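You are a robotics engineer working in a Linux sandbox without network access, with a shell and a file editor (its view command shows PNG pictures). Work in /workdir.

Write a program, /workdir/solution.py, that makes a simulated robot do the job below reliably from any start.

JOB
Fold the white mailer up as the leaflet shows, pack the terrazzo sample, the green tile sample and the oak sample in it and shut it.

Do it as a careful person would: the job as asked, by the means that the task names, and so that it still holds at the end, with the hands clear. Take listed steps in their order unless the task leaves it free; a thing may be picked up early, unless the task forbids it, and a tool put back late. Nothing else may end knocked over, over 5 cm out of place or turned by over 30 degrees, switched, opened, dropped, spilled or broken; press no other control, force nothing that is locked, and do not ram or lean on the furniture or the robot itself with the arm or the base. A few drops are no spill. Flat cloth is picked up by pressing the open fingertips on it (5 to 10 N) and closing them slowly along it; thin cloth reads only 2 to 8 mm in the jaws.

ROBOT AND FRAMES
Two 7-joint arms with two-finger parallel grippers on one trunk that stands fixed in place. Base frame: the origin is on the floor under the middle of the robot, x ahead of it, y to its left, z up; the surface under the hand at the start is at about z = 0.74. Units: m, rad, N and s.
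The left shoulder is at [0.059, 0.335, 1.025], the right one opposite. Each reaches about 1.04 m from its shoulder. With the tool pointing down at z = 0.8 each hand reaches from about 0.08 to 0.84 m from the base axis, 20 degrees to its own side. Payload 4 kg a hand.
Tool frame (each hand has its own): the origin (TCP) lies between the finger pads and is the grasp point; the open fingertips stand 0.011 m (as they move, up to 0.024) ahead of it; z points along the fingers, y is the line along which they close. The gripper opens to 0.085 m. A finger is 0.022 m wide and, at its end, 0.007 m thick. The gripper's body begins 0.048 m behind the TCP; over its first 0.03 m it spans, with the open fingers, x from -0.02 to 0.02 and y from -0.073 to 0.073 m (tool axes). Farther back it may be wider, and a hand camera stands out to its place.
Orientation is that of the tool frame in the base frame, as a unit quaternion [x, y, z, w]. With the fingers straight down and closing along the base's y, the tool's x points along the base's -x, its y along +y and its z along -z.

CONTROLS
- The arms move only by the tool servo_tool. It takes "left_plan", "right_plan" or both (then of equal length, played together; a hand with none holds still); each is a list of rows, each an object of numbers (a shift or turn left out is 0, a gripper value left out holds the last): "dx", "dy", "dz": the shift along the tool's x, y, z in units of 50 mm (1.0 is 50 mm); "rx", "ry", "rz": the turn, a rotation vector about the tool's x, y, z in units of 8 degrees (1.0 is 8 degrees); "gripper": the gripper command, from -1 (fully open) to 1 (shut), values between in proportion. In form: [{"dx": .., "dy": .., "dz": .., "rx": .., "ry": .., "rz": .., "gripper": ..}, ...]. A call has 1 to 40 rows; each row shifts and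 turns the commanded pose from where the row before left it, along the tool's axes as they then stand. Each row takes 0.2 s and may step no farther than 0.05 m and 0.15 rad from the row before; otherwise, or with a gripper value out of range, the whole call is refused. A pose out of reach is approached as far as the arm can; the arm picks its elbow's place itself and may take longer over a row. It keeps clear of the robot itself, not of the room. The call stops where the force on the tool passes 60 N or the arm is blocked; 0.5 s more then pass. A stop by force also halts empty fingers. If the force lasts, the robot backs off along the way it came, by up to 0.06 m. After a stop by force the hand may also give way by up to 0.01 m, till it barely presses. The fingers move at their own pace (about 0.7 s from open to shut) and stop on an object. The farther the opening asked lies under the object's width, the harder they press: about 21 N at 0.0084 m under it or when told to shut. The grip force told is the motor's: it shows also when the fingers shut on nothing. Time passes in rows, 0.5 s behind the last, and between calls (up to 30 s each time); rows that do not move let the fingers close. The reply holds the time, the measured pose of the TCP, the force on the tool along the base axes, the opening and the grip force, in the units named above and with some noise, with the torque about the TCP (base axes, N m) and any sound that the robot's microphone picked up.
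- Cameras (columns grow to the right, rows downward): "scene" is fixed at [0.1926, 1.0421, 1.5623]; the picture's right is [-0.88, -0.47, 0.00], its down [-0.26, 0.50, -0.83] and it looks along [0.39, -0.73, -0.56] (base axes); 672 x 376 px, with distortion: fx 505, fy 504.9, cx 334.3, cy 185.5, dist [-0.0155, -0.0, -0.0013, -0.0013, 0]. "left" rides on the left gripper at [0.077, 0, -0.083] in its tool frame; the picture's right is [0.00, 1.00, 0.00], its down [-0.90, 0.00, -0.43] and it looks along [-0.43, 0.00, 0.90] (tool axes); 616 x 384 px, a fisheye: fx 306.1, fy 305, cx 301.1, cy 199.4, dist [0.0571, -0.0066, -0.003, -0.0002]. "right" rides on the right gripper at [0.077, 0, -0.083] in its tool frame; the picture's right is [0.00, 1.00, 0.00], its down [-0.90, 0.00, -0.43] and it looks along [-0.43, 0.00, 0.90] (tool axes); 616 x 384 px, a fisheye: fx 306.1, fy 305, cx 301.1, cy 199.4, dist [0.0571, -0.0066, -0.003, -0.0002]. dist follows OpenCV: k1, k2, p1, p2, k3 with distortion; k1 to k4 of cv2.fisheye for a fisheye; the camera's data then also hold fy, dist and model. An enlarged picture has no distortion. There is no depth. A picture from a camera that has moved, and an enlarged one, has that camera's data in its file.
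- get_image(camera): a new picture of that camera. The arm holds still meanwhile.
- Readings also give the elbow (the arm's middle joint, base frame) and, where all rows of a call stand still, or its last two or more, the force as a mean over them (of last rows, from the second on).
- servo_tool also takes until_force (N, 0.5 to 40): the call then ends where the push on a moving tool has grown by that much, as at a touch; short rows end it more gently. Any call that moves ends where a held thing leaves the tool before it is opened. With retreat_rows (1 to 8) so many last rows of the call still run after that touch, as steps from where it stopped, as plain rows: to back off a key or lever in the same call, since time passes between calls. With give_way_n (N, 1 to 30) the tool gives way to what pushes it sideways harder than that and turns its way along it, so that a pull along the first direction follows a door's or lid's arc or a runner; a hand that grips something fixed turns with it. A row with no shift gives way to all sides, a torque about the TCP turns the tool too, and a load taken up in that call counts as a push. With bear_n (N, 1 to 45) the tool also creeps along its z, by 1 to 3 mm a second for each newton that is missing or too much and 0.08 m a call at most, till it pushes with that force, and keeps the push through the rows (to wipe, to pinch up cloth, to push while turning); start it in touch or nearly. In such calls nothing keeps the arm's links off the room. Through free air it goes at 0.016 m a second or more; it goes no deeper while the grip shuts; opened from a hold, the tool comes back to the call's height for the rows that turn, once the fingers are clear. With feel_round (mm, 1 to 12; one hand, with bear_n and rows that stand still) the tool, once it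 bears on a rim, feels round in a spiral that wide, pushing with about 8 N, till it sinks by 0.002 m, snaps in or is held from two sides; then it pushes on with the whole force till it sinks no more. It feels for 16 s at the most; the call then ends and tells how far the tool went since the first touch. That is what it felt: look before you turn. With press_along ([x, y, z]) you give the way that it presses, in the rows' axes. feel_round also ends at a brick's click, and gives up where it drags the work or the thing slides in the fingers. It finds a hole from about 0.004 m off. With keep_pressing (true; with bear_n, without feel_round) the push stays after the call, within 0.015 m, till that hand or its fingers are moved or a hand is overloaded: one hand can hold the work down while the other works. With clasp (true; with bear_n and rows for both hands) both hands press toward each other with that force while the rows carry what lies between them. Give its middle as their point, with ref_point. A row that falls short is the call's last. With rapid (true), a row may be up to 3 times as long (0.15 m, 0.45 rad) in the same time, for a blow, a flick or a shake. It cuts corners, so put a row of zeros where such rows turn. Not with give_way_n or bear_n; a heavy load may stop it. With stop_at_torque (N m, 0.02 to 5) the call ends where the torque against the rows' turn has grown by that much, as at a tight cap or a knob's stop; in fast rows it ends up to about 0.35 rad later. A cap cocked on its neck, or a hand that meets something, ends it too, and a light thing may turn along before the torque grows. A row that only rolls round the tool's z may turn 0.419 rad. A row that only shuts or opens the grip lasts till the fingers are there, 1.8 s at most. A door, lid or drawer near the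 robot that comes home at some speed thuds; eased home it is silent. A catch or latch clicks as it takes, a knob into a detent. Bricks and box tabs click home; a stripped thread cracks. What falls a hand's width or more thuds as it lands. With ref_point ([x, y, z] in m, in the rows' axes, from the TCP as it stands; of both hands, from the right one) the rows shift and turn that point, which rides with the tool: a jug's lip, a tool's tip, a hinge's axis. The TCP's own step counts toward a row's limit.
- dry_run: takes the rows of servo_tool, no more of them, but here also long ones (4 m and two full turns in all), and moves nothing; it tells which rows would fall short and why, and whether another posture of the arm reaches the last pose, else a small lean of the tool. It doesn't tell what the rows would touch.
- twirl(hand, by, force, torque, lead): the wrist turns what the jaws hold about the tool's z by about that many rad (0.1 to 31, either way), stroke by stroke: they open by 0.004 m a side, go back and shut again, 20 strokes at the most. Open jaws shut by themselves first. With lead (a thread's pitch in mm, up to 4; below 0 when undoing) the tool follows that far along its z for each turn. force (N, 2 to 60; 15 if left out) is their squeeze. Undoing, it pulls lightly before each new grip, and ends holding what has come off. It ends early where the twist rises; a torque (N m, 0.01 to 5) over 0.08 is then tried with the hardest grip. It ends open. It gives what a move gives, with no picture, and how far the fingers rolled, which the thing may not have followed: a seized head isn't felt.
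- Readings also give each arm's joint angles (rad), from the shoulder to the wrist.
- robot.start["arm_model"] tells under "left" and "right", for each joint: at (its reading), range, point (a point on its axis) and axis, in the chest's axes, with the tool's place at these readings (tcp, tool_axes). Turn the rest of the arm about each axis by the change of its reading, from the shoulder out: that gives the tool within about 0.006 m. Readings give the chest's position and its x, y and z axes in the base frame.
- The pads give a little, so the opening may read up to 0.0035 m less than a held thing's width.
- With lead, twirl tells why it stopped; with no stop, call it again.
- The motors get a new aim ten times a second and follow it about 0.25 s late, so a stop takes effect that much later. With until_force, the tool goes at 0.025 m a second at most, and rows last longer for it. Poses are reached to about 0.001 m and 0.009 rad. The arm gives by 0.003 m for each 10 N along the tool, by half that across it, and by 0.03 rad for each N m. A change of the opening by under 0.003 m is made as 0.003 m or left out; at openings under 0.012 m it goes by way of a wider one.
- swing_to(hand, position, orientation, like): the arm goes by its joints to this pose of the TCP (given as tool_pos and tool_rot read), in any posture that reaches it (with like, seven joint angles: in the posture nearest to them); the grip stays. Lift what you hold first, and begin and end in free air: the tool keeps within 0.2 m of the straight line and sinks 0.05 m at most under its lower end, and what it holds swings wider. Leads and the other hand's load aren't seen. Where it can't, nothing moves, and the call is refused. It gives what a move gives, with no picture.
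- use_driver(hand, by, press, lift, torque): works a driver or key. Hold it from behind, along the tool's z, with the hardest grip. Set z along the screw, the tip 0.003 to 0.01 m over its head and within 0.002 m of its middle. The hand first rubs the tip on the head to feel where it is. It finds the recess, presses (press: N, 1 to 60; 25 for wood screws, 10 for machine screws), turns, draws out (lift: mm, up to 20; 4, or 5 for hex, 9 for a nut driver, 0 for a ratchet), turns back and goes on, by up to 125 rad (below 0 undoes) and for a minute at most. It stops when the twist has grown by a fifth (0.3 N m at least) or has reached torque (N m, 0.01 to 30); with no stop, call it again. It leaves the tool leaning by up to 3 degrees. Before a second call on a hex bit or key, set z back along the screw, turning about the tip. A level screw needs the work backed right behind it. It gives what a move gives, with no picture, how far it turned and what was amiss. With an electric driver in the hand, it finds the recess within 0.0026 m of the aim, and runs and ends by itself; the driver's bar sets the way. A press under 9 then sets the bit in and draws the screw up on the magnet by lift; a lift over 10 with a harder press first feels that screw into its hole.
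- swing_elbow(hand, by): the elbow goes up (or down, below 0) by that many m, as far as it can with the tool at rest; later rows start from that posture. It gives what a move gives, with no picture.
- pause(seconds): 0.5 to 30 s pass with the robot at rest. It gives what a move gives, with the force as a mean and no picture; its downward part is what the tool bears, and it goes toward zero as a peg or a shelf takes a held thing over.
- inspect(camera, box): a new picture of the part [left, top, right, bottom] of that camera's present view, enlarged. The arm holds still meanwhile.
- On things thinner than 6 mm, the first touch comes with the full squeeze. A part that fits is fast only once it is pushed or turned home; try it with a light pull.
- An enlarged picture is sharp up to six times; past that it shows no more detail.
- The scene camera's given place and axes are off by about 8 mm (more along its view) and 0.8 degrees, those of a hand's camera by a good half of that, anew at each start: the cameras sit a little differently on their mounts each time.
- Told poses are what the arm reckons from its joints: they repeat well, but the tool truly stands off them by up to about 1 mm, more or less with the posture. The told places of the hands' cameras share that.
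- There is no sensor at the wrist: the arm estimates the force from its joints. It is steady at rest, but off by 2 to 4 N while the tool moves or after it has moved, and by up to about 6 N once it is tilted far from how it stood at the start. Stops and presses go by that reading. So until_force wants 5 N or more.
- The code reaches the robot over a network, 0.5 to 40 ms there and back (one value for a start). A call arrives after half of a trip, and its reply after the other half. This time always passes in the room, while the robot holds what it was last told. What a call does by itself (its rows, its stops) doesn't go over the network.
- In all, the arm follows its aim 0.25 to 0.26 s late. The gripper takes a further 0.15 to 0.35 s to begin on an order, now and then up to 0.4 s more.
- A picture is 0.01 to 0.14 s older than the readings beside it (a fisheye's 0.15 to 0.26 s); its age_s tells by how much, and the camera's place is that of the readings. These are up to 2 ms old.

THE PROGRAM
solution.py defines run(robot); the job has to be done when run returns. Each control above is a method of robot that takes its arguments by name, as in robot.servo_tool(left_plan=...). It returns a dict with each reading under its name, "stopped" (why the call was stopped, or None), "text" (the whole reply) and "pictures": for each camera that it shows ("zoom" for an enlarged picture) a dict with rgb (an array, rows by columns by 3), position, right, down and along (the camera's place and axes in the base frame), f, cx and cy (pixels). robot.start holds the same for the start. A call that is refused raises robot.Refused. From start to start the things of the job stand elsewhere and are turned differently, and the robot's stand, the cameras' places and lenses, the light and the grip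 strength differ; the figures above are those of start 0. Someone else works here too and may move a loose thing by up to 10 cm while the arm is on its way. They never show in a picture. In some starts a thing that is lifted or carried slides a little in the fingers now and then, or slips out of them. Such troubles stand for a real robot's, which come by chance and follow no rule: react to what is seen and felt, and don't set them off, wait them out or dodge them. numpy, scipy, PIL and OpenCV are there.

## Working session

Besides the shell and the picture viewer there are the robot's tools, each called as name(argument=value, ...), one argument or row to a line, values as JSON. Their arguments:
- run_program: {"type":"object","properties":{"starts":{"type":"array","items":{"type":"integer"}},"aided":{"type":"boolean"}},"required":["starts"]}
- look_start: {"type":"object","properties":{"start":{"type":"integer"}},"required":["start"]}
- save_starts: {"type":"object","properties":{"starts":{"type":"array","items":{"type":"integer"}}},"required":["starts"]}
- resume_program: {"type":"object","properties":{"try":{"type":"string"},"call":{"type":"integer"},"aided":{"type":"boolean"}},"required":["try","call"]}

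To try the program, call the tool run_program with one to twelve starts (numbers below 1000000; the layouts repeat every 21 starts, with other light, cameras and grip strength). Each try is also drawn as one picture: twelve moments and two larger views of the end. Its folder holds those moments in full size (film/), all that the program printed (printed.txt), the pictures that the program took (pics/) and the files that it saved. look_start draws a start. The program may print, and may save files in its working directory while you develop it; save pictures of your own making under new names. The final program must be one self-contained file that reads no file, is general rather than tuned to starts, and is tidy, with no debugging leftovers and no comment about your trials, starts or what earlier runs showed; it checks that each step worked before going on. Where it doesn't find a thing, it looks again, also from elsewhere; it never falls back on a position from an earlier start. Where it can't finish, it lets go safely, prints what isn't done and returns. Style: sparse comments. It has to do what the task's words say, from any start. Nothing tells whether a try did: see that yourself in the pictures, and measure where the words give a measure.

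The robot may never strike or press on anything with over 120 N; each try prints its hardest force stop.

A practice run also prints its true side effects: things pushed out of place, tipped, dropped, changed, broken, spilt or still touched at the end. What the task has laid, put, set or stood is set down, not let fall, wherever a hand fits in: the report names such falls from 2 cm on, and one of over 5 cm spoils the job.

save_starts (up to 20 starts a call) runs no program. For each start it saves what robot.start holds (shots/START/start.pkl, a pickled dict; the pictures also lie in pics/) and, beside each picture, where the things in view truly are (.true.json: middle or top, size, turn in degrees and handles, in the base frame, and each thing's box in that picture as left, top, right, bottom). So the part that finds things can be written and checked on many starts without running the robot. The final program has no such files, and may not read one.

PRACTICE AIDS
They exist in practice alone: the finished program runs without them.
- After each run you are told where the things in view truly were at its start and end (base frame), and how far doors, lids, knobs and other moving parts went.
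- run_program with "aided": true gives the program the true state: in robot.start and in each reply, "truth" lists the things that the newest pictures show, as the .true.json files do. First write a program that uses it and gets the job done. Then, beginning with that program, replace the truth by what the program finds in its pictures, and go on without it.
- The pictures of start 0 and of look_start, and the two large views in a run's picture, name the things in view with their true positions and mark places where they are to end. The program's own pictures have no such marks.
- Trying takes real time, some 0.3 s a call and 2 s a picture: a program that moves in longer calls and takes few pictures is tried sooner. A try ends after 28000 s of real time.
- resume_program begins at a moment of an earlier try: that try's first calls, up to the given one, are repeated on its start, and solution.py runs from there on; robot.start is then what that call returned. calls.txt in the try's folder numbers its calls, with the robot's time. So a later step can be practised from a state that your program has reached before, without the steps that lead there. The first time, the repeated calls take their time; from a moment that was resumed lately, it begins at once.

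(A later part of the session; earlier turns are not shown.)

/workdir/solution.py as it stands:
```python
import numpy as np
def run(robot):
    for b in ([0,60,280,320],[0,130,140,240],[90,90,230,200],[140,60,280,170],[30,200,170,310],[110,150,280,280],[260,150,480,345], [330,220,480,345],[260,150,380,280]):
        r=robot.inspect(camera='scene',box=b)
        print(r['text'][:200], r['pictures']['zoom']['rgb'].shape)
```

run_program(
  starts=[9],
  aided=true,
)

```text
start 9: the program ran to its end; ended at 0 s after 9 calls; force stops 0; side effects: none; picture: runs/003_start9/film.png
truly, at the start (base frame, m): white mailer middle [0.548, 0.025, 0.741], turned -80.0 degrees; terrazzo sample middle [0.817, -0.083, 0.748], turned -52.0 degrees; white mailer inside top [0.552, 0.026, 0.743], turned -80.0 degrees; green tile sample middle [0.689, -0.208, 0.748], turned 152.0 degrees; oak sample middle [0.757, 0.349, 0.748], turned 42.0 degrees; white mailer right inner wall middle [0.581, -0.175, 0.741], turned to 0.0 degrees (shut 90.0, open 0.0); white mailer right wall top middle [0.575, -0.139, 0.741], turned to -0.0 degrees (shut 90.0, open 0.0); white mailer right front ear middle [0.483, -0.1, 0.741], turned to -0.0 degrees (shut 90.0, open 0.0); white mailer left front ear middle [0.446, 0.122, 0.741], turned to -0.0 degrees (shut 90.0, open 0.0); white mailer right outer wall middle [0.569, -0.101, 0.741], turned to -0.0 degrees (shut 90.0, open 0.0); white mailer left outer wall middle [0.527, 0.151, 0.741], turned to -0.0 degrees (shut 90.0, open 0.0); white mailer left wall top middle [0.521, 0.188, 0.741], turned to 0.0 degrees (shut 90.0, open 0.0); white mailer left inner wall middle [0.514, 0.225, 0.741], turned to 0.0 degrees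 (shut 90.0, open 0.0); white mailer front wall middle [0.463, 0.011, 0.741], turned to 0.0 degrees (shut 90.0, open 0.0); white mailer right back ear middle [0.65, -0.072, 0.741], turned to 0.0 degrees (shut 90.0, open 0.0); white mailer left back ear middle [0.613, 0.15, 0.741], turned to 0.0 degrees (shut 90.0, open 0.0)
truly, at the end (base frame, m): white mailer middle [0.548, 0.025, 0.741], turned -80.0 degrees; terrazzo sample middle [0.817, -0.083, 0.748], turned -52.0 degrees; white mailer inside top [0.552, 0.026, 0.743], turned -80.0 degrees; green tile sample middle [0.689, -0.208, 0.748], turned 152.0 degrees; oak sample middle [0.757, 0.349, 0.748], turned 42.0 degrees; white mailer right inner wall middle [0.581, -0.175, 0.741], turned to 0.0 degrees (shut 90.0, open 0.0); white mailer right wall top middle [0.575, -0.139, 0.741], turned to -0.0 degrees (shut 90.0, open 0.0); white mailer right front ear middle [0.483, -0.1, 0.741], turned to -0.0 degrees (shut 90.0, open 0.0); white mailer left front ear middle [0.446, 0.122, 0.741], turned to -0.0 degrees (shut 90.0, open 0.0); white mailer right outer wall middle [0.569, -0.101, 0.741], turned to -0.0 degrees (shut 90.0, open 0.0); white mailer left outer wall middle [0.527, 0.151, 0.741], turned to -0.0 degrees (shut 90.0, open 0.0); white mailer left wall top middle [0.521, 0.188, 0.741], turned to 0.0 degrees (shut 90.0, open 0.0); white mailer left inner wall middle [0.514, 0.225, 0.741], turned to 0.0 degrees (shut 90.0, open 0.0); white mailer front wall middle [0.463, 0.011, 0.741], turned to 0.0 degrees (shut 90.0, open 0.0); white mailer right back ear middle [0.65, -0.072, 0.741], turned to 0.0 degrees (shut 90.0, open 0.0); white mailer left back ear middle [0.613, 0.15, 0.741], turned to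 0.0 degrees (shut 90.0, open 0.0)
truly, parts that move: white mailer right inner wall turns from 90 (shut) to 0 (open) degrees: 0 at the start, 0 to 0 on the way, 0 at the end; white mailer right wall top turns from 90 (shut) to 0 (open) degrees: -0 at the start, -0 to -0 on the way, -0 at the end; white mailer right front ear turns from 90 (shut) to 0 (open) degrees: -0 at the start, -0 to -0 on the way, -0 at the end; white mailer left front ear turns from 90 (shut) to 0 (open) degrees: -0 at the start, -0 to -0 on the way, -0 at the end; white mailer right outer wall turns from 90 (shut) to 0 (open) degrees: -0 at the start, -0 to -0 on the way, -0 at the end; white mailer left outer wall turns from 90 (shut) to 0 (open) degrees: -0 at the start, -0 to -0 on the way, -0 at the end; white mailer left wall top turns from 90 (shut) to 0 (open) degrees: 0 at the start, 0 to 0 on the way, 0 at the end; white mailer left inner wall turns from 90 (shut) to 0 (open) degrees: 0 at the start, 0 to 0 on the way, 0 at the end
1.44 times; it has an f, cx and cy of its own (378, 672, 3)
3.41 times; it has an f, cx and cy of its own (378, 672, 3)
3.42 times; it has an f, cx and cy of its own (378, 672, 3)
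3.43 times; it has an f, cx and cy of its own (378, 672, 3)
3.40 times; it has an f, cx and cy of its own (378, 672, 3)
2.89 times; it has an f, cx and cy of its own (378, 672, 3)
1.93 times; it has an f, cx and cy of its own (378, 672, 3)
3.00 times; it has an f, cx and cy of its own (378, 672, 3)
2.90 times; it has an f, cx and cy of its own (378, 672, 3)
```

```bash
cd /workdir; ls -R runs/003_start9; cat runs/003_start9/calls.txt; python3 - <<'E'
import cv2, numpy as np, glob
fs=sorted(glob.glob('runs/003_start9/pics/*zoom*.png'))
ims=[cv2.imread(f) for f in fs]
cv2.imwrite('tmp/a.png',np.vstack([np.hstack(ims[i:i+3]) for i in range(0,9,3)]))
E
```

```text
runs/003_start9:
calls.txt
film
film.png
pics
printed.txt
solution.py

runs/003_start9/film:
00_0s.png
01_0s.png
02_0s.png
03_0s.png
04_0s.png
05_0s.png
06_0s.png
07_0s.png
08_0s.png
09_0s.png
10_0s.png
11_0s.png

runs/003_start9/pics:
000_left.json
000_left.png
000_right.json
000_right.png
000_scene.json
000_scene.png
001_zoom.json
001_zoom.png
002_zoom.json
002_zoom.png
003_zoom.json
003_zoom.png
004_zoom.json
004_zoom.png
005_zoom.json
005_zoom.png
006_zoom.json
006_zoom.png
007_zoom.json
007_zoom.png
008_zoom.json
008_zoom.png
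009_zoom.json
009_zoom.png
1 0.0 s inspect
2 0.1 s inspect
3 0.1 s inspect
4 0.1 s inspect
5 0.1 s inspect
6 0.2 s inspect
7 0.2 s inspect
8 0.2 s inspect
9 0.3 s inspect
```

View /workdir/tmp/a.png

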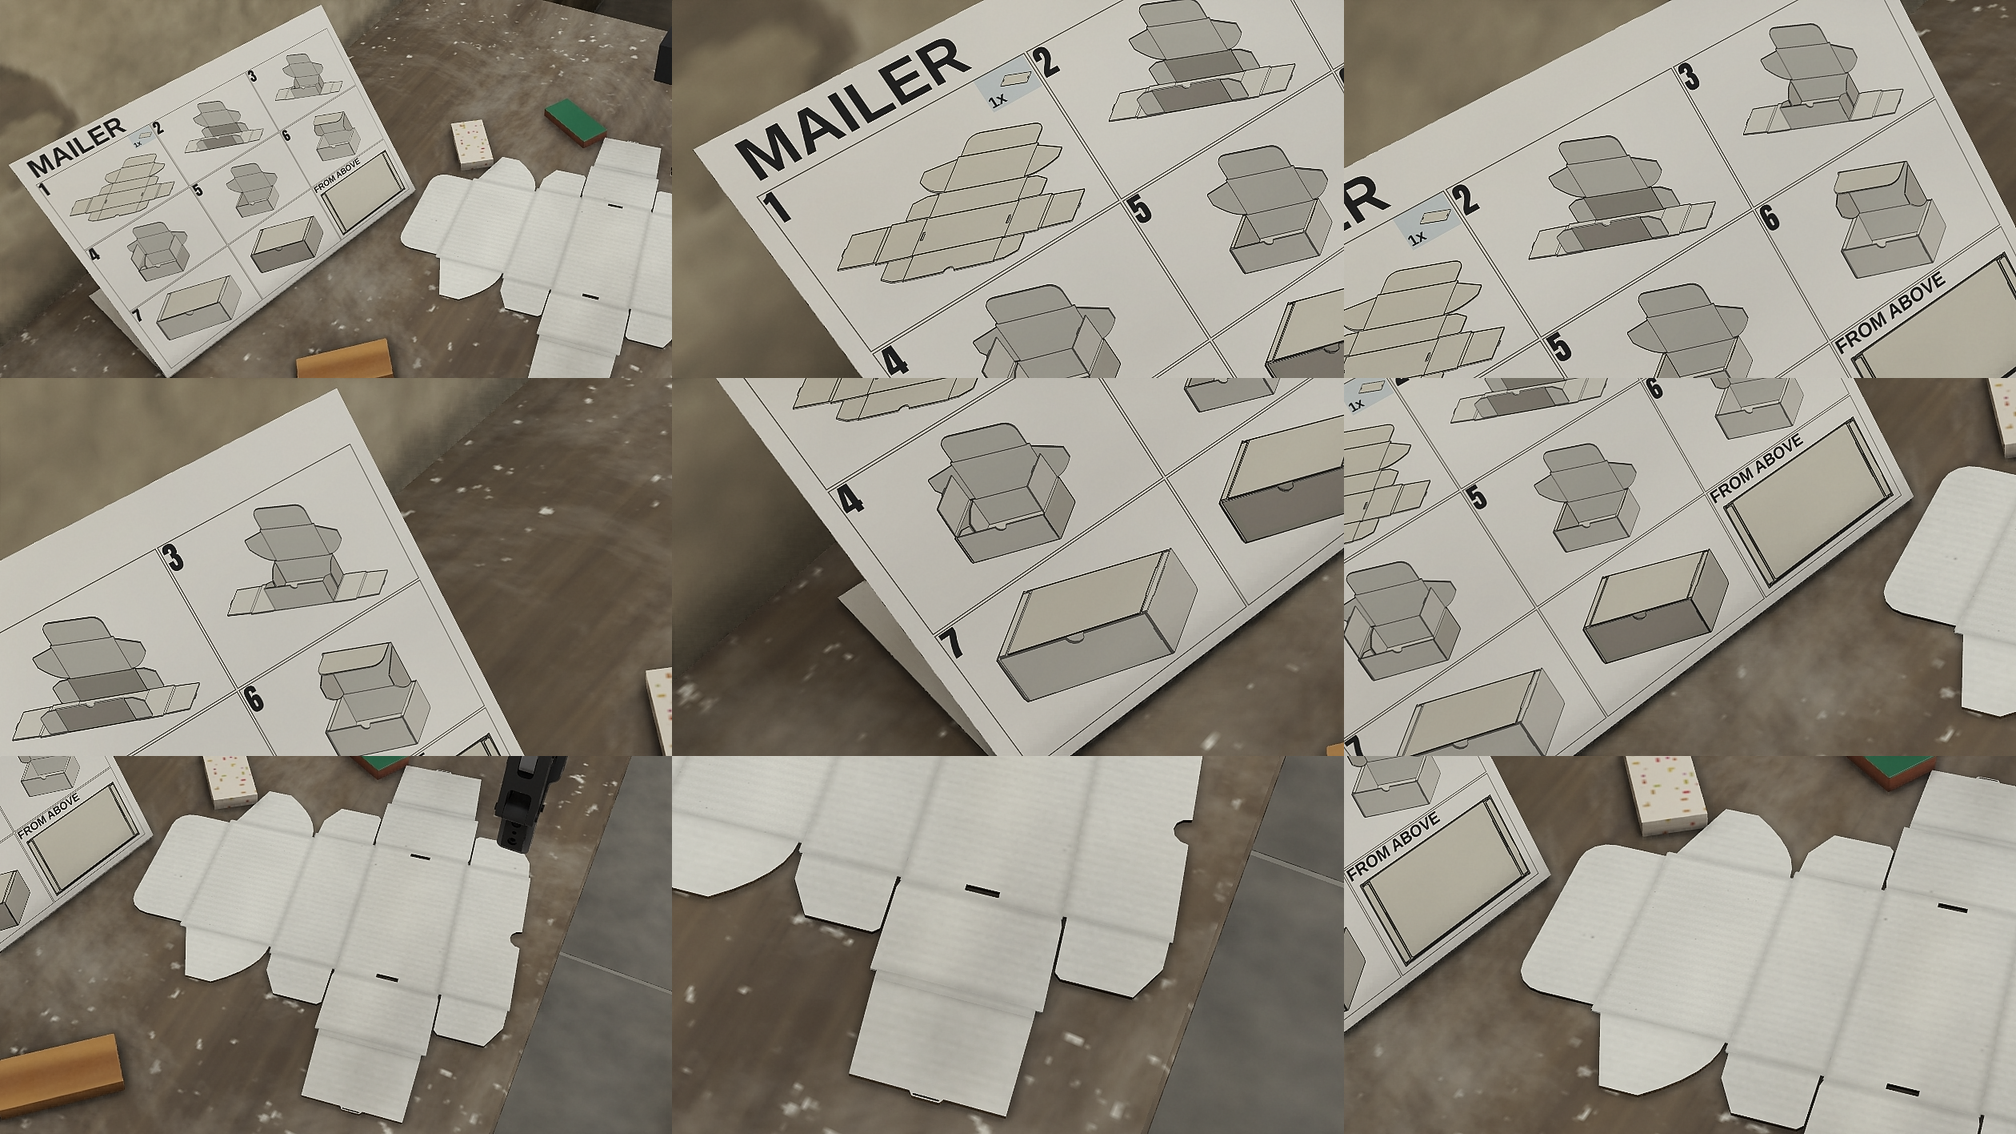

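```bash
cd /workdir; cat > tmp/geo.py <<'E'
import json, numpy as np, collections
acc=collections.defaultdict(list)
poses={}
for i in range(21):
    d={}
    for c in ['scene','left','right']:
        for t in json.load(open(f'/workdir/shots/{i}/pics/000_{c}.true.json'))['things']: d[t['name']]=t
    m=d['white mailer']; 
    poses[i]=(m['centre'][0],m['centre'][1],np.radians(m['yaw']),d)
for it in range(8):
    acc=collections.defaultdict(list)
    for i,(x,y,a,d) in poses.items():
        R=np.array([[np.cos(a),np.sin(a)],[-np.sin(a),np.cos(a)]])
        for n,t in d.items():
            if 'mailer' not in n: continue
            for k in ['centre','pivot','handles','top']:
                if k in t:
                    p=np.array(t[k]).reshape(-1)[:2]
                    acc[n,k].append(R@(p-[x,y]))
    mean={k:np.mean(v,0) for k,v in acc.items()}
    for i,(x,y,a,d) in poses.items():
        P=[];Q=[]
        for (n,k),v in mean.items():
            if n in d: P.append(v);Q.append(np.array(d[n][k]).reshape(-1)[:2])
        P=np.array(P);Q=np.array(Q);p=P-P.mean(0);q=Q-Q.mean(0)
        a=np.arctan2((p[:,0]*q[:,1]-p[:,1]*q[:,0]).sum(),(p*q).sum())
        R=np.array([[np.cos(a),-np.sin(a)],[np.sin(a),np.cos(a)]])
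        t=Q.mean(0)-R@P.mean(0)
        poses[i]=(t[0],t[1],a,d)
for k in sorted(acc): print(k,np.round(np.mean(acc[k],0)*1000,1),np.round(np.std(acc[k],0)*1000,1),len(acc[k]))
json.dump({i:p[:3] for i,p in poses.items()},open('tmp/poses.json','w'))
E
python3 tmp/geo.py
```

```text
('white mailer', 'centre') [-0. -0.] [0.3 0.2] 21
('white mailer back wall', 'centre') [ 0.2 86.1] [0.3 0.2] 13
('white mailer back wall', 'pivot') [-0.1 51.5] [0.3 0.3] 13
('white mailer front wall', 'centre') [ -0.  -85.9] [0.3 0.2] 17
('white mailer front wall', 'pivot') [  0.1 -51.7] [0.3 0.2] 17
('white mailer inside', 'top') [0.1 3.8] [0.3 0.3] 21
('white mailer left back ear', 'centre') [-112.5   84.3] [0.3 0.3] 19
('white mailer left back ear', 'handles') [-129.2   80.7] [0.3 0.3] 19
('white mailer left back ear', 'pivot') [-89.7  86.9] [0.3 0.3] 19
('white mailer left front ear', 'centre') [-112.7  -84.6] [0.3 0.3] 18
('white mailer left front ear', 'handles') [-129.4  -80.8] [0.3 0.3] 18
('white mailer left front ear', 'pivot') [-90.  -86.9] [0.3 0.3] 18
('white mailer left inner wall', 'centre') [-202.8    0. ] [0.3 0.3] 20
('white mailer left inner wall', 'handles') [-2.291e+02  2.000e-01] [0.3 0.3] 20
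('white mailer left inner wall', 'pivot') [-1.69e+02  1.00e-01] [0.3 0.3] 20
('white mailer left lid wing', 'centre') [-106.9  169.9] [0.2 0.3] 9
('white mailer left lid wing', 'handles') [-133.9  178.9] [0.2 0.4] 9
('white mailer left lid wing', 'pivot') [-81.7 168.9] [0.2 0.3] 9
('white mailer left outer wall', 'centre') [-127.9   -0. ] [0.3 0.3] 20
('white mailer left outer wall', 'pivot') [-93.2  -0. ] [0.2 0.3] 20
('white mailer left wall top', 'centre') [-1.657e+02  1.000e-01] [0.3 0.2] 20
('white mailer left wall top', 'pivot') [-1.623e+02 -1.000e-01] [0.2 0.2] 20
('white mailer lid', 'centre') [  0.2 170.3] [0.3 0.3] 6
('white mailer lid', 'pivot') [  0.  120.3] [0.3 0.2] 6
('white mailer right back ear', 'centre') [112.7  84.4] [0.3 0.2] 8
('white mailer right back ear', 'handles') [129.6  80.4] [0.3 0.3] 8
('white mailer right back ear', 'pivot') [90.  86.4] [0.3 0.3] 8
('white mailer right front ear', 'centre') [112.6 -84.8] [0.2 0.3] 18
('white mailer right front ear', 'handles') [129.4 -80.9] [0.2 0.3] 18
('white mailer right front ear', 'pivot') [ 89.9 -86.9] [0.3 0.3] 18
('white mailer right inner wall', 'centre') [202.9  -0.4] [0.3 0.3] 18
('white mailer right inner wall', 'handles') [ 2.293e+02 -2.000e-01] [0.3 0.3] 18
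('white mailer right inner wall', 'pivot') [169.2  -0.2] [0.3 0.3] 18
('white mailer right lid wing', 'centre') [107.6 169.3] [0.4 0.1] 4
('white mailer right lid wing', 'handles') [134.2 178.7] [0.3 0.2] 4
('white mailer right lid wing', 'pivot') [ 82.4 168.6] [0.1 0.2] 4
('white mailer right outer wall', 'centre') [128.1  -0.3] [0.2 0.3] 20
('white mailer right outer wall', 'pivot') [93.4 -0.2] [0.3 0.3] 20
('white mailer right wall top', 'centre') [165.9  -0.3] [0.3 0.3] 17
('white mailer right wall top', 'pivot') [162.4  -0.2] [0.3 0.3] 17
('white mailer tuck flap', 'centre') [  0.3 251.1] [0.2 0.3] 4
('white mailer tuck flap', 'handles') [  0.7 274.3] [0.3 0.1] 4
('white mailer tuck flap', 'pivot') [  0.4 220.1] [0.3 0.3] 4
```

```bash
cd /workdir; pip list 2>/dev/null | head -40; mkdir -p dev; cat > dev/lib0.py <<'E'
import numpy as np, json
from scipy.spatial.transform import Rotation as Rot
np.set_printoptions(precision=4, suppress=True, linewidth=200)
A=lambda *a: np.array(a,float)
def unit(v): v=np.asarray(v,float); return v/np.linalg.norm(v)
def rot(axis,deg): return Rot.from_rotvec(unit(axis)*np.radians(deg)).as_matrix()
def frame(z,x):
    z=unit(z); x=unit(np.asarray(x,float)-z*np.dot(x,z)); return np.column_stack([x,np.cross(z,x),z])
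class Rig:
    def __init__(s,robot):
        s.r=robot; s.last=robot.start; s.cmd={}; s.truth={}; s.note(robot.start)
        for h in ('left','right'): s.cmd[h]=s.pose(h)
    def note(s,r):
        if 'left_tool_pos' in r: s.last=r
        t=r.get('truth')
        if t:
            if isinstance(t,dict): t=t.get('things',t)
            for k in t: s.truth[k['name'].replace('white mailer ','')]=k
        return r
    def pose(s,h): return np.array(s.last[h+'_tool_pos']),Rot.from_quat(s.last[h+'_tool_rot']).as_matrix()
    def force(s,h): return np.array(s.last[h+'_wrist_force'])
    def rows(s,h,path):
        p,R=s.cmd[h]; out=[]
        for q,Q,g in path:
            d=R.T@(q-p)/0.05; w=np.degrees(Rot.from_matrix(R.T@Q).as_rotvec())/8
            row=dict(zip(('dx','dy','dz','rx','ry','rz'),map(float,np.r_[d,w])))
            if g is not None: row['gripper']=float(g)
            out.append(row); p,R=q,Q
        return out
    def interp(s,h,wps,step=0.03,turn=0.12):
        p,R=s.cmd[h]; out=[]
        for q,Q,g in wps:
            w=Rot.from_matrix(R.T@Q).as_rotvec()
            n=max(1,int(np.ceil(max(np.linalg.norm(q-p)/step,np.linalg.norm(w)/turn))))
            for i in range(1,n+1): out.append((p+(q-p)*i/n,R@Rot.from_rotvec(w*i/n).as_matrix(),g))
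            p,R=q,Q
        return out
    def go(s,step=0.03,turn=0.12,opt={},**w):
        paths={h:s.interp(h,v,step,turn) for h,v in w.items()}
        n=max(map(len,paths.values()))
        for h in paths: paths[h]+=[paths[h][-1]]*(n-len(paths[h]))
        for i in range(0,n,40):
            a={h+'_plan':s.rows(h,v[i:i+40]) for h,v in paths.items()}
            r=s.note(s.r.servo_tool(**a,**opt))
            for h,v in paths.items(): s.cmd[h]=v[i:i+40][-1][:2]
            if r['stopped']:
                print('STOP',r['stopped'])
                for h in paths: s.cmd[h]=s.pose(h)
                break
        return r
    def look(s,c='scene'): return s.note(s.r.get_image(camera=c))
    def zoom(s,c,b): return s.note(s.r.inspect(camera=c,box=[int(x) for x in b]))
    def angles(s): return ' '.join('%s=%.0f'%(''.join(w[0] for w in k.split()).upper() if k!='lid' else 'LID',v['now']) for k,v in sorted(s.truth.items()) if 'now' in v and abs(v['now'])>=1)
E
cat > dev/e1.py <<'E'
import time
def run(robot):
    g=Rig(robot)
    print(type(robot.start['truth']), str(robot.start['truth'])[:300])
    D=frame([0,0,-1],[-1,0,0])
    T=D@rot([0,1,0],25.5)
    t=time.time()
    r=g.go(right=[(A(.5,-.45,1.05),D,None)],left=[(A(.62,.03,1.0),T,1)])
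    print(r['text'],r.keys(),r['pictures'].keys(),time.time()-t)
    for x,y in [(.55,.12),(.55,-.1),(.72,.06)]:
        cam=A(x,y,.74+.27)
        r=g.go(left=[(cam-T@A(.077,0,-.083),T,1)])
        print(g.pose('left')[0],g.cmd['left'][0],time.time()-t)
        g.look('left')
        for b in ([150,60,450,230],[150,170,450,340]): g.zoom('left',b)
    # hands look at each other
    g.go(left=[(A(.6,.10,1.0),frame([0,-1,-0.5],[0,0,1]),1)],right=[(A(.6,-.06,0.95),D,-1)])
    g.look('left'); g.look('scene')
    g.go(right=[(A(.6,-.06,0.95),D@rot([0,0,1],90),-1)])
    g.look('left'); g.look('scene')
    g.go(right=[(A(.6,-.06,0.95),D@rot([0,0,1],90),1)]*5)
    g.look('left'); g.look('scene')
E
cat dev/lib0.py dev/e1.py > solution.py
```

```text
(no output)
```

run_program(
  starts=[9],
  aided=true,
)

```text
start 9: the program ran to its end; ended at 17 s after 22 calls; force stops 0; side effects: none; picture: runs/004_start9/film.png
truly, at the start (base frame, m): white mailer middle [0.548, 0.025, 0.741], turned -80.0 degrees; terrazzo sample middle [0.817, -0.083, 0.748], turned -52.0 degrees; white mailer inside top [0.552, 0.026, 0.743], turned -80.0 degrees; green tile sample middle [0.689, -0.208, 0.748], turned 152.0 degrees; oak sample middle [0.757, 0.349, 0.748], turned 42.0 degrees; white mailer right inner wall middle [0.581, -0.175, 0.741], turned to 0.0 degrees (shut 90.0, open 0.0); white mailer right wall top middle [0.575, -0.139, 0.741], turned to -0.0 degrees (shut 90.0, open 0.0); white mailer right front ear middle [0.483, -0.1, 0.741], turned to -0.0 degrees (shut 90.0, open 0.0); white mailer left front ear middle [0.446, 0.122, 0.741], turned to -0.0 degrees (shut 90.0, open 0.0); white mailer right outer wall middle [0.569, -0.101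, 0.741], turned to -0.0 degrees (shut 90.0, open 0.0); white mailer left outer wall middle [0.527, 0.151, 0.741], turned to -0.0 degrees (shut 90.0, open 0.0); white mailer left wall top middle [0.521, 0.188, 0.741], turned to 0.0 degrees (shut 90.0, open 0.0); white mailer left inner wall middle [0.514, 0.225, 0.741], turned to 0.0 degrees (shut 90.0, open 0.0); white mailer front wall middle [0.463, 0.011, 0.741], turned to 0.0 degrees (shut 90.0, open 0.0); white mailer right back ear middle [0.65, -0.072, 0.741], turned to 0.0 degrees (shut 90.0, open 0.0); white mailer left back ear middle [0.613, 0.15, 0.741], turned to 0.0 degrees (shut 90.0, open 0.0)
truly, at the end (base frame, m): white mailer middle [0.548, 0.025, 0.741], turned -80.0 degrees; terrazzo sample middle [0.817, -0.083, 0.748], turned -52.0 degrees; white mailer inside top [0.552, 0.026, 0.743], turned -80.0 degrees; green tile sample middle [0.689, -0.208, 0.748], turned 152.0 degrees; oak sample middle [0.757, 0.349, 0.748], turned 42.0 degrees; white mailer back wall middle [0.633, 0.039, 0.741], turned to -0.0 degrees (shut 90.0, open 0.0); white mailer right back ear middle [0.65, -0.072, 0.741], turned to 0.0 degrees (shut 90.0, open 0.0); white mailer right outer wall middle [0.569, -0.101, 0.741], turned to -0.0 degrees (shut 90.0, open 0.0); white mailer lid middle [0.716, 0.053, 0.741], turned to -0.0 degrees (shut 90.0, open 0.0); white mailer front wall middle [0.463, 0.011, 0.741], turned to 0.0 degrees (shut 90.0, open 0.0); white mailer right wall top middle [0.575, -0.139, 0.741], turned to -0.0 degrees (shut 90.0, open 0.0); white mailer right lid wing middle [0.733, -0.053, 0.741], turned to -0.0 degrees (shut 90.0, open 0.0); white mailer right front ear middle [0.483, -0.1,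 0.741], turned to -0.0 degrees (shut 90.0, open 0.0); white mailer left back ear middle [0.613, 0.15, 0.741], turned to 0.0 degrees (shut 90.0, open 0.0); white mailer left outer wall middle [0.527, 0.151, 0.741], turned to -0.0 degrees (shut 90.0, open 0.0); white mailer right inner wall middle [0.581, -0.175, 0.741], turned to 0.0 degrees (shut 90.0, open 0.0)
truly, parts that move: white mailer right inner wall turns from 90 (shut) to 0 (open) degrees: 0 at the start, 0 to 0 on the way, 0 at the end; white mailer right wall top turns from 90 (shut) to 0 (open) degrees: -0 at the start, -0 to -0 on the way, -0 at the end; white mailer right front ear turns from 90 (shut) to 0 (open) degrees: -0 at the start, -0 to -0 on the way, -0 at the end; white mailer left front ear turns from 90 (shut) to 0 (open) degrees: -0 at the start, -0 to -0 on the way, -0 at the end; white mailer right outer wall turns from 90 (shut) to 0 (open) degrees: -0 at the start, -0 to -0 on the way, -0 at the end; white mailer left outer wall turns from 90 (shut) to 0 (open) degrees: -0 at the start, -0 to -0 on the way, -0 at the end; white mailer left wall top turns from 90 (shut) to 0 (open) degrees: 0 at the start, 0 to 0 on the way, 0 at the end; white mailer left inner wall turns from 90 (shut) to 0 (open) degrees: 0 at the start, 0 to 0 on the way, 0 at the end
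<class 'list'> [{'name': 'white mailer', 'centre': [0.548, 0.025, 0.741], 'size': [0.186, 0.103, 0.003], 'yaw': -80.0, 'tilt': 0, 'foot_top_z': [0.74, 0.743]}, {'name': 'terrazzo sample', 'centre': [0.817, -0.083, 0.748], 'size': [0.1, 0.052, 0.016], 'yaw': -52.0, 'tilt': 0, 'foot_top_z': [0.74, 0.756]}, {'name': 
time_s: 2.3
left_tool_pos: [0.5695, 0.0631, 1.0167]
left_tool_rot: [-0.001, 0.987, -0.001, -0.161]
left_wrist_force: [-0.6, -1.5, 0.1]
left_torque: [0.22, -0.17, -0.09]
left_opening: 0.0
left_grip_force: 12.6
left_joint angles: [0.356, 1.021, -0.333, 0.37, 0.12, 2.051, 2.606]
left_elbow: [0.397, 0.211, 1.247]
left hand out of reach, approached as far as the arm can: row 6 (row 6: joint 6 at its end (1 is at the shoulder); short by 0.005 m and 0.017 rad)
right_tool_pos: [0.4995, -0.3934, 1.0467]
right_tool_rot: [0.0, 1.0, 0.001, 0.001]
right_wrist_force: [1.0, -0.5, -0.3]
right_torque: [0.14, 0.07, -0.03]
right_opening: 0.0852
right_grip_force: 0.0
right_joint angles: [-0.815, 0.557, -1.133, 1.429, 0.501, 1.468, 2.833]
right_elbow: [0.2019, -0.4941, 1.385]
left joints allow a turn about the tool's z of: [0.524, -5.76]
right joints allow a turn about the tool's z of: [6.283, -0.698]
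chest position: [0.0002, 0.0, 1.025]
chest axes: [[1.0, 0.0, 0.0], [0.0, 1.0, 0.0], [0.0, 0.0, 1.0]] dict_keys(['stopped', 'text', 'time_s', 'left_tool_pos', 'left_tool_rot', 'left_wrist_force', 'left_torque', 'left_opening', 'left_grip_force', 'left_joint angles', 'left_elbow', 'left hand out of reach, approached as far as the arm can', 'right_tool_pos', 'right_tool_rot', 'right_wrist_force', 'right_torque', 'right_opening', 'right_grip_force', 'right_joint angles', 'right_elbow', "left joints allow a turn about the tool's z of", "right joints allow a turn about the tool's z of", 'chest position', 'chest axes', 'truth', 'pictures']) dict_keys([]) 2.094905138015747
[0.5458 0.1534 0.9161] [0.5838 0.12   0.9019] 3.5470821857452393
[ 0.5463 -0.0667  0.9166] [ 0.5838 -0.1     0.9019] 7.448415517807007
[ 0.5634 -0.0499  0.9181] [0.7538 0.06   0.9019] 10.311012744903564
```

```bash
cd /workdir; ls runs/004_start9/pics/*.png; cat > dev/mont.py <<'E'
import cv2, numpy as np, sys, glob
def mont(fs,out,cols=3,w=672,h=384):
    ims=[]
    for f in fs:
        im=cv2.imread(f); s=min(w/im.shape[1],h/im.shape[0]); im=cv2.resize(im,None,fx=s,fy=s,interpolation=cv2.INTER_AREA if s<1 else cv2.INTER_CUBIC)
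        c=np.zeros((h,w,3),np.uint8); c[:im.shape[0],:im.shape[1]]=im[:h,:w]
        cv2.putText(c,f.split('/')[-1][:-4],(4,16),0,0.55,(0,0,255),2); ims.append(c)
    while len(ims)%cols: ims.append(ims[0]*0)
    cv2.imwrite(out,np.vstack([np.hstack(ims[i:i+cols]) for i in range(0,len(ims),cols)]))
if __name__=='__main__':
    # mont.py cols width files...
    cols=int(sys.argv[1]); w=int(sys.argv[2]); mont(sys.argv[3:],'/workdir/tmp/a.png',cols,w,int(w*384/672))
E
cd runs/004_start9/pics; python3 ../../../dev/mont.py 3 672 $(ls *.png | tail -6) $(ls *.png | sed -n 4,6p)
```

```text
runs/004_start9/pics/000_left.png
runs/004_start9/pics/000_right.png
runs/004_start9/pics/000_scene.png
runs/004_start9/pics/003_left.png
runs/004_start9/pics/004_zoom.png
runs/004_start9/pics/005_zoom.png
runs/004_start9/pics/008_left.png
runs/004_start9/pics/009_zoom.png
runs/004_start9/pics/010_zoom.png
runs/004_start9/pics/012_left.png
runs/004_start9/pics/013_zoom.png
runs/004_start9/pics/014_zoom.png
runs/004_start9/pics/016_left.png
runs/004_start9/pics/017_scene.png
runs/004_start9/pics/019_left.png
runs/004_start9/pics/020_scene.png
runs/004_start9/pics/022_left.png
runs/004_start9/pics/023_scene.png
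```

View /workdir/tmp/a.png

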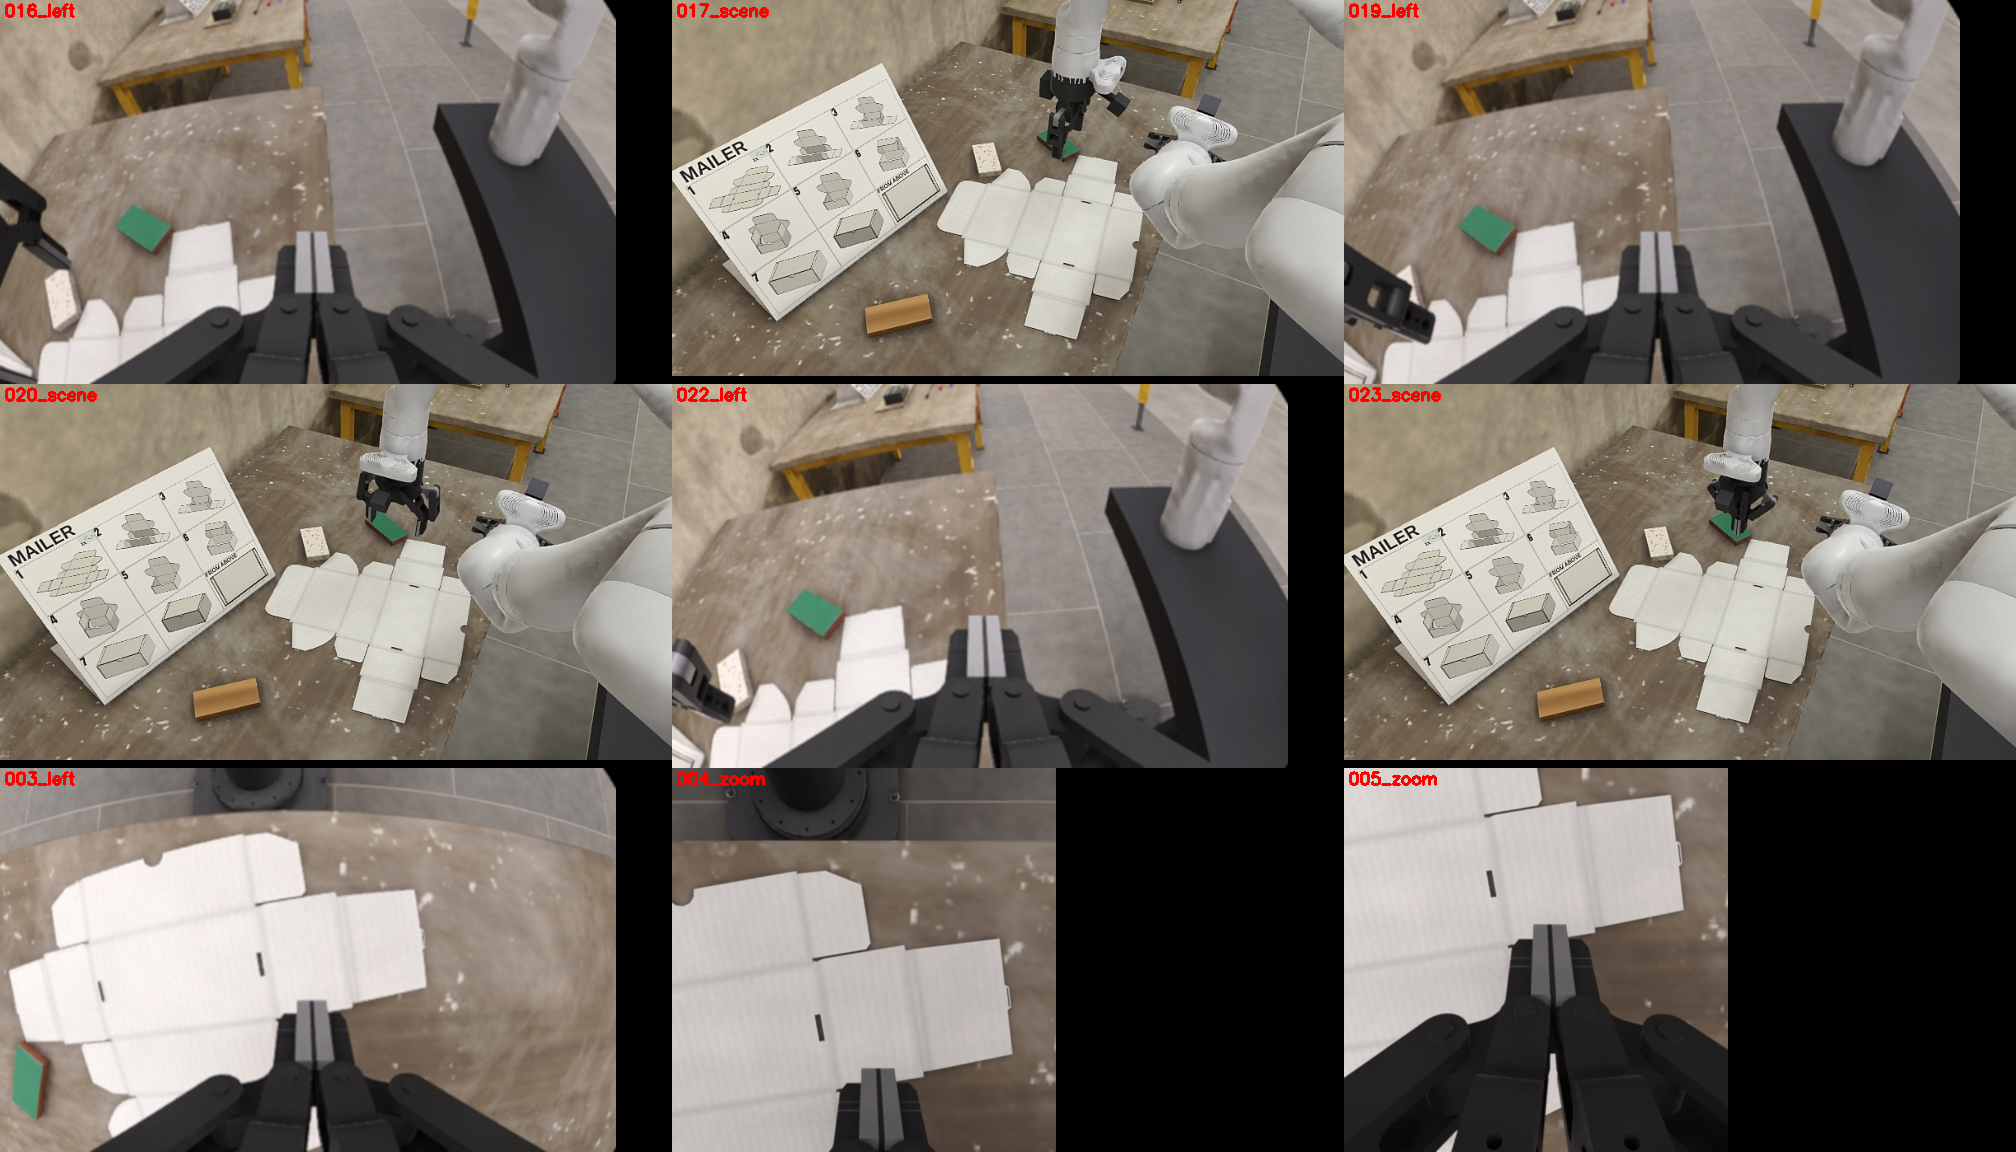

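```bash
cd /workdir; cat >> dev/lib0.py <<'E'
def project(pic,P):
    d=np.atleast_2d(P)-pic['position']; x=d@pic['right']; y=d@pic['down']; z=d@pic['along']
    x=x/z; y=y/z; k=pic.get('dist'); 
    if pic.get('model')=='fisheye':
        r=np.maximum(np.hypot(x,y),1e-9); t=np.arctan(r); s=t*(1+k[0]*t**2+k[1]*t**4+k[2]*t**6+k[3]*t**8)/r; x,y=x*s,y*s
    elif pic.get('model')=='radial':
        r2=x*x+y*y; s=1+k[0]*r2+k[1]*r2*r2; x,y=x*s+2*k[2]*x*y+k[3]*(r2+2*x*x),y*s+k[2]*(r2+2*y*y)+2*k[3]*x*y
    return np.column_stack([pic['cx']+pic['f']*x,pic['cy']+pic.get('fy',pic['f'])*y])
E
cat > dev/e2.py <<'E'
def run(robot):
    g=Rig(robot)
    D=frame([0,0,-1],[-1,0,0]); sc=robot.start['pictures']['scene']
    print(sc['position'])
    g.go(right=[(A(.45,-.45,1.05),D,None)],left=[(A(.4,.45,1.05),D,None)])
    def zs(p,w):
        u,v=project(sc,p)[0]; return g.zoom('scene',[max(0,u-w),max(0,v-w*.56),min(672,u+w),min(376,v+w*.56)])
    for x in (.48,.6,.72):
        for y in (-.1,.03,.17): zs(A(x,y,.743),58)
    P=A(.55,.3,1.0); v=unit(sc['position']-P)
    z=unit(A(1,0,-0.6)-v*np.dot(A(1,0,-0.6),v))
    for k,R in enumerate([frame(z,-v),frame(z,-v)@rot([0,0,1],-90)]):
        r=g.note(robot.swing_to(hand='left',position=list(P),orientation=list(Rot.from_matrix(R).as_quat())))
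        g.cmd['left']=g.pose('left')
        for gr in ((-1,-0.2,0.4,1) if k==0 else (1,-1)):
            r=g.go(left=[(P,R,gr)]*6)
            print(k,gr,r['left_opening'],r['left_tool_pos'],r['left_tool_rot'])
            zs(P-z*.03,58); zs(P-z*.1,130)
E
cat dev/lib0.py dev/e2.py > solution.py
```

```text
(no output)
```

run_program(
  starts=[9],
)

```text
start 9: the program ran to its end; ended at 26 s after 30 calls; force stops 0; side effects: none; picture: runs/005_start9/film.png
truly, at the start (base frame, m): white mailer middle [0.548, 0.025, 0.741], turned -80.0 degrees; terrazzo sample middle [0.817, -0.083, 0.748], turned -52.0 degrees; white mailer inside top [0.552, 0.026, 0.743], turned -80.0 degrees; green tile sample middle [0.689, -0.208, 0.748], turned 152.0 degrees; oak sample middle [0.757, 0.349, 0.748], turned 42.0 degrees; white mailer right inner wall middle [0.581, -0.175, 0.741], turned to 0.0 degrees (shut 90.0, open 0.0); white mailer right wall top middle [0.575, -0.139, 0.741], turned to -0.0 degrees (shut 90.0, open 0.0); white mailer right front ear middle [0.483, -0.1, 0.741], turned to -0.0 degrees (shut 90.0, open 0.0); white mailer left front ear middle [0.446, 0.122, 0.741], turned to -0.0 degrees (shut 90.0, open 0.0); white mailer right outer wall middle [0.569, -0.101, 0.741], turned to -0.0 degrees (shut 90.0, open 0.0); white mailer left outer wall middle [0.527, 0.151, 0.741], turned to -0.0 degrees (shut 90.0, open 0.0); white mailer left wall top middle [0.521, 0.188, 0.741], turned to 0.0 degrees (shut 90.0, open 0.0); white mailer left inner wall middle [0.514, 0.225, 0.741], turned to 0.0 degrees (shut 90.0, open 0.0); white mailer front wall middle [0.463, 0.011, 0.741], turned to 0.0 degrees (shut 90.0, open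 0.0); white mailer right back ear middle [0.65, -0.072, 0.741], turned to 0.0 degrees (shut 90.0, open 0.0); white mailer left back ear middle [0.613, 0.15, 0.741], turned to 0.0 degrees (shut 90.0, open 0.0)
truly, at the end (base frame, m): white mailer middle [0.548, 0.025, 0.741], turned -80.0 degrees; terrazzo sample middle [0.817, -0.083, 0.748], turned -52.0 degrees; white mailer inside top [0.552, 0.026, 0.743], turned -80.0 degrees; green tile sample middle [0.689, -0.208, 0.748], turned 152.0 degrees; oak sample middle [0.757, 0.349, 0.748], turned 42.0 degrees; white mailer left inner wall middle [0.514, 0.225, 0.741], turned to 0.0 degrees (shut 90.0, open 0.0); white mailer left wall top middle [0.521, 0.188, 0.741], turned to 0.0 degrees (shut 90.0, open 0.0); white mailer left outer wall middle [0.527, 0.151, 0.741], turned to -0.0 degrees (shut 90.0, open 0.0); white mailer left back ear middle [0.613, 0.15, 0.741], turned to 0.0 degrees (shut 90.0, open 0.0); white mailer left lid wing middle [0.698, 0.159, 0.741], turned to 0.0 degrees (shut 90.0, open 0.0); white mailer left front ear middle [0.446, 0.122, 0.741], turned to -0.0 degrees (shut 90.0, open 0.0); white mailer back wall middle [0.633, 0.039, 0.741], turned to -0.0 degrees (shut 90.0, open 0.0); white mailer lid middle [0.716, 0.053, 0.741], turned to -0.0 degrees (shut 90.0, open 0.0); white mailer front wall middle [0.463, 0.011, 0.741], turned to 0.0 degrees (shut 90.0, open 0.0); white mailer tuck flap middle [0.796, 0.066, 0.741], turned to 0.0 degrees (shut 90.0, open 0.0); white mailer right inner wall middle [0.581, -0.175, 0.741], turned to 0.0 degrees (shut 90.0, open 0.0)
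truly, parts that move: white mailer right inner wall turns from 90 (shut) to 0 (open) degrees: 0 at the start, 0 to 0 on the way, 0 at the end; white mailer right wall top turns from 90 (shut) to 0 (open) degrees: -0 at the start, -0 to -0 on the way, -0 at the end; white mailer right front ear turns from 90 (shut) to 0 (open) degrees: -0 at the start, -0 to -0 on the way, -0 at the end; white mailer left front ear turns from 90 (shut) to 0 (open) degrees: -0 at the start, -0 to -0 on the way, -0 at the end; white mailer right outer wall turns from 90 (shut) to 0 (open) degrees: -0 at the start, -0 to -0 on the way, -0 at the end; white mailer left outer wall turns from 90 (shut) to 0 (open) degrees: -0 at the start, -0 to -0 on the way, -0 at the end; white mailer left wall top turns from 90 (shut) to 0 (open) degrees: 0 at the start, 0 to 0 on the way, 0 at the end; white mailer left inner wall turns from 90 (shut) to 0 (open) degrees: 0 at the start, 0 to 0 on the way, 0 at the end
[0.3677 0.6883 1.5323]
0 -1 0.0852 [0.5501, 0.2999, 1.0002] [-0.39, 0.603, -0.07, 0.693]
0 -0.2 0.0512 [0.5501, 0.2999, 1.0002] [-0.39, 0.603, -0.07, 0.693]
0 0.4 0.0252 [0.5501, 0.2999, 1.0002] [-0.393, 0.601, -0.073, 0.692]
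0 1 0.0 [0.5501, 0.3, 1.0001] [-0.391, 0.602, -0.071, 0.693]
1 1 0.0 [0.5502, 0.3, 1.0007] [0.703, -0.147, 0.539, -0.44]
1 -1 0.0848 [0.5502, 0.3, 1.0006] [0.703, -0.147, 0.539, -0.44]
```

```bash
cd /workdir; cat > dev/tools.py <<'E'
import cv2, json, glob, numpy as np, sys
sys.path.insert(0,'/workdir/dev')
from lib0 import *
def load(f):
    p=json.load(open(f[:-4]+'.json')); p={k:(np.array(v) if isinstance(v,list) else v) for k,v in p.items()}
    p['rgb']=cv2.imread(f)[:,:,::-1].copy(); return p
def ortho(pic,o,ex,ey,xs,ys):
    X,Y=np.meshgrid(xs,ys); P=o+X.reshape(-1,1)*ex+Y.reshape(-1,1)*ey
    uv=project(pic,P).astype(np.float32).reshape(*X.shape,2)
    im=cv2.remap(pic['rgb'],uv[...,0],uv[...,1],cv2.INTER_LINEAR)
    h,w=pic['rgb'].shape[:2]; ok=(uv[...,0]>1)&(uv[...,0]<w-2)&(uv[...,1]>1)&(uv[...,1]<h-2)
    return im,ok
E
python3 - <<'E'
import sys; sys.path.insert(0,'dev')
from tools import *
fs=sorted(glob.glob('runs/005_start9/pics/*zoom.png'))
print(len(fs), json.load(open(fs[0][:-4]+'.json')))
x,y,a=json.load(open('tmp/poses.json'))['9']
xs=np.arange(-.26,.26,.0004); ys=np.arange(.31,-.15,-.0004)
out=np.zeros((len(ys),len(xs),3),np.uint8)
for f in fs[:9]:
    im,ok=ortho(load(f),A(x,y,.743),A(np.cos(a),np.sin(a),0),A(-np.sin(a),np.cos(a),0),xs,ys); out[ok]=im[ok]
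cv2.imwrite('tmp/blank_raw.png',out[:,:,::-1])
for v in range(-250,251,50):
    u=int((v/1000+.26)/.0004); cv2.line(out,(u,0),(u,12),(255,0,0),1); cv2.putText(out,str(v),(u-12,26),0,.45,(255,255,0),1)
for v in range(-100,301,50):
    u=int((.31-v/1000)/.0004); cv2.line(out,(0,u),(12,u),(255,0,0),1); cv2.putText(out,str(v),(14,u+4),0,.45,(255,255,0),1)
cv2.imwrite('tmp/b.png',out[:,:,::-1])
# gripper
P=A(.55,.3,1.0); sc=A(0.3677,0.6883,1.5323); v=unit(sc-P); z=unit(A(1,0,-0.6)-v*np.dot(A(1,0,-0.6),v)); w=np.cross(z,-v)
rows=[]
for i in range(6):
    s=.0005
    xs=np.arange(-.1,.13,s) if i>=4 else np.arange(-.115,.115,s); ys=np.arange(-.2,.04,s)
    ww=w if i<4 else (frame(z,-v)@rot([0,0,1],-90))[:,0]
    im,ok=ortho(load(fs[10+2*i]),P,ww,z,xs,ys); im2,ok2=ortho(load(fs[9+2*i]),P,ww,z,xs,ys); im[ok2]=im2[ok2]
    im=(255*(im/255.)**0.55).astype(np.uint8)
    for t in range(-200,140,20):
        u=int((t/1000-xs[0])/s); vv=int((t/1000-ys[0])/s)
        for t2 in range(-200,60,20): cv2.circle(im,(u,int((t2/1000-ys[0])/s)),1,(255,0,0) if t and t2 else (0,255,0),-1)
        cv2.putText(im,str(t),(0,vv+4),0,.35,(255,255,0),1)
        if t%40==0: cv2.putText(im,str(t),(u-8,im.shape[0]-3),0,.35,(255,255,0),1)
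    rows.append(im[:480,:460])
cv2.imwrite('tmp/a.png',np.vstack([np.hstack(rows[:3]),np.hstack(rows[3:])])[:,:,::-1])
E
```

```text
21 {'position': [0.3677, 0.6883, 1.5323], 'right': [-0.8891, -0.4578, 0.0], 'down': [-0.3223, 0.626, -0.7101], 'along': [0.325, -0.6313, -0.7041], 'f': 2898.3, 'cx': -355.9, 'cy': 107.3, 'age_s': 0.019}
```

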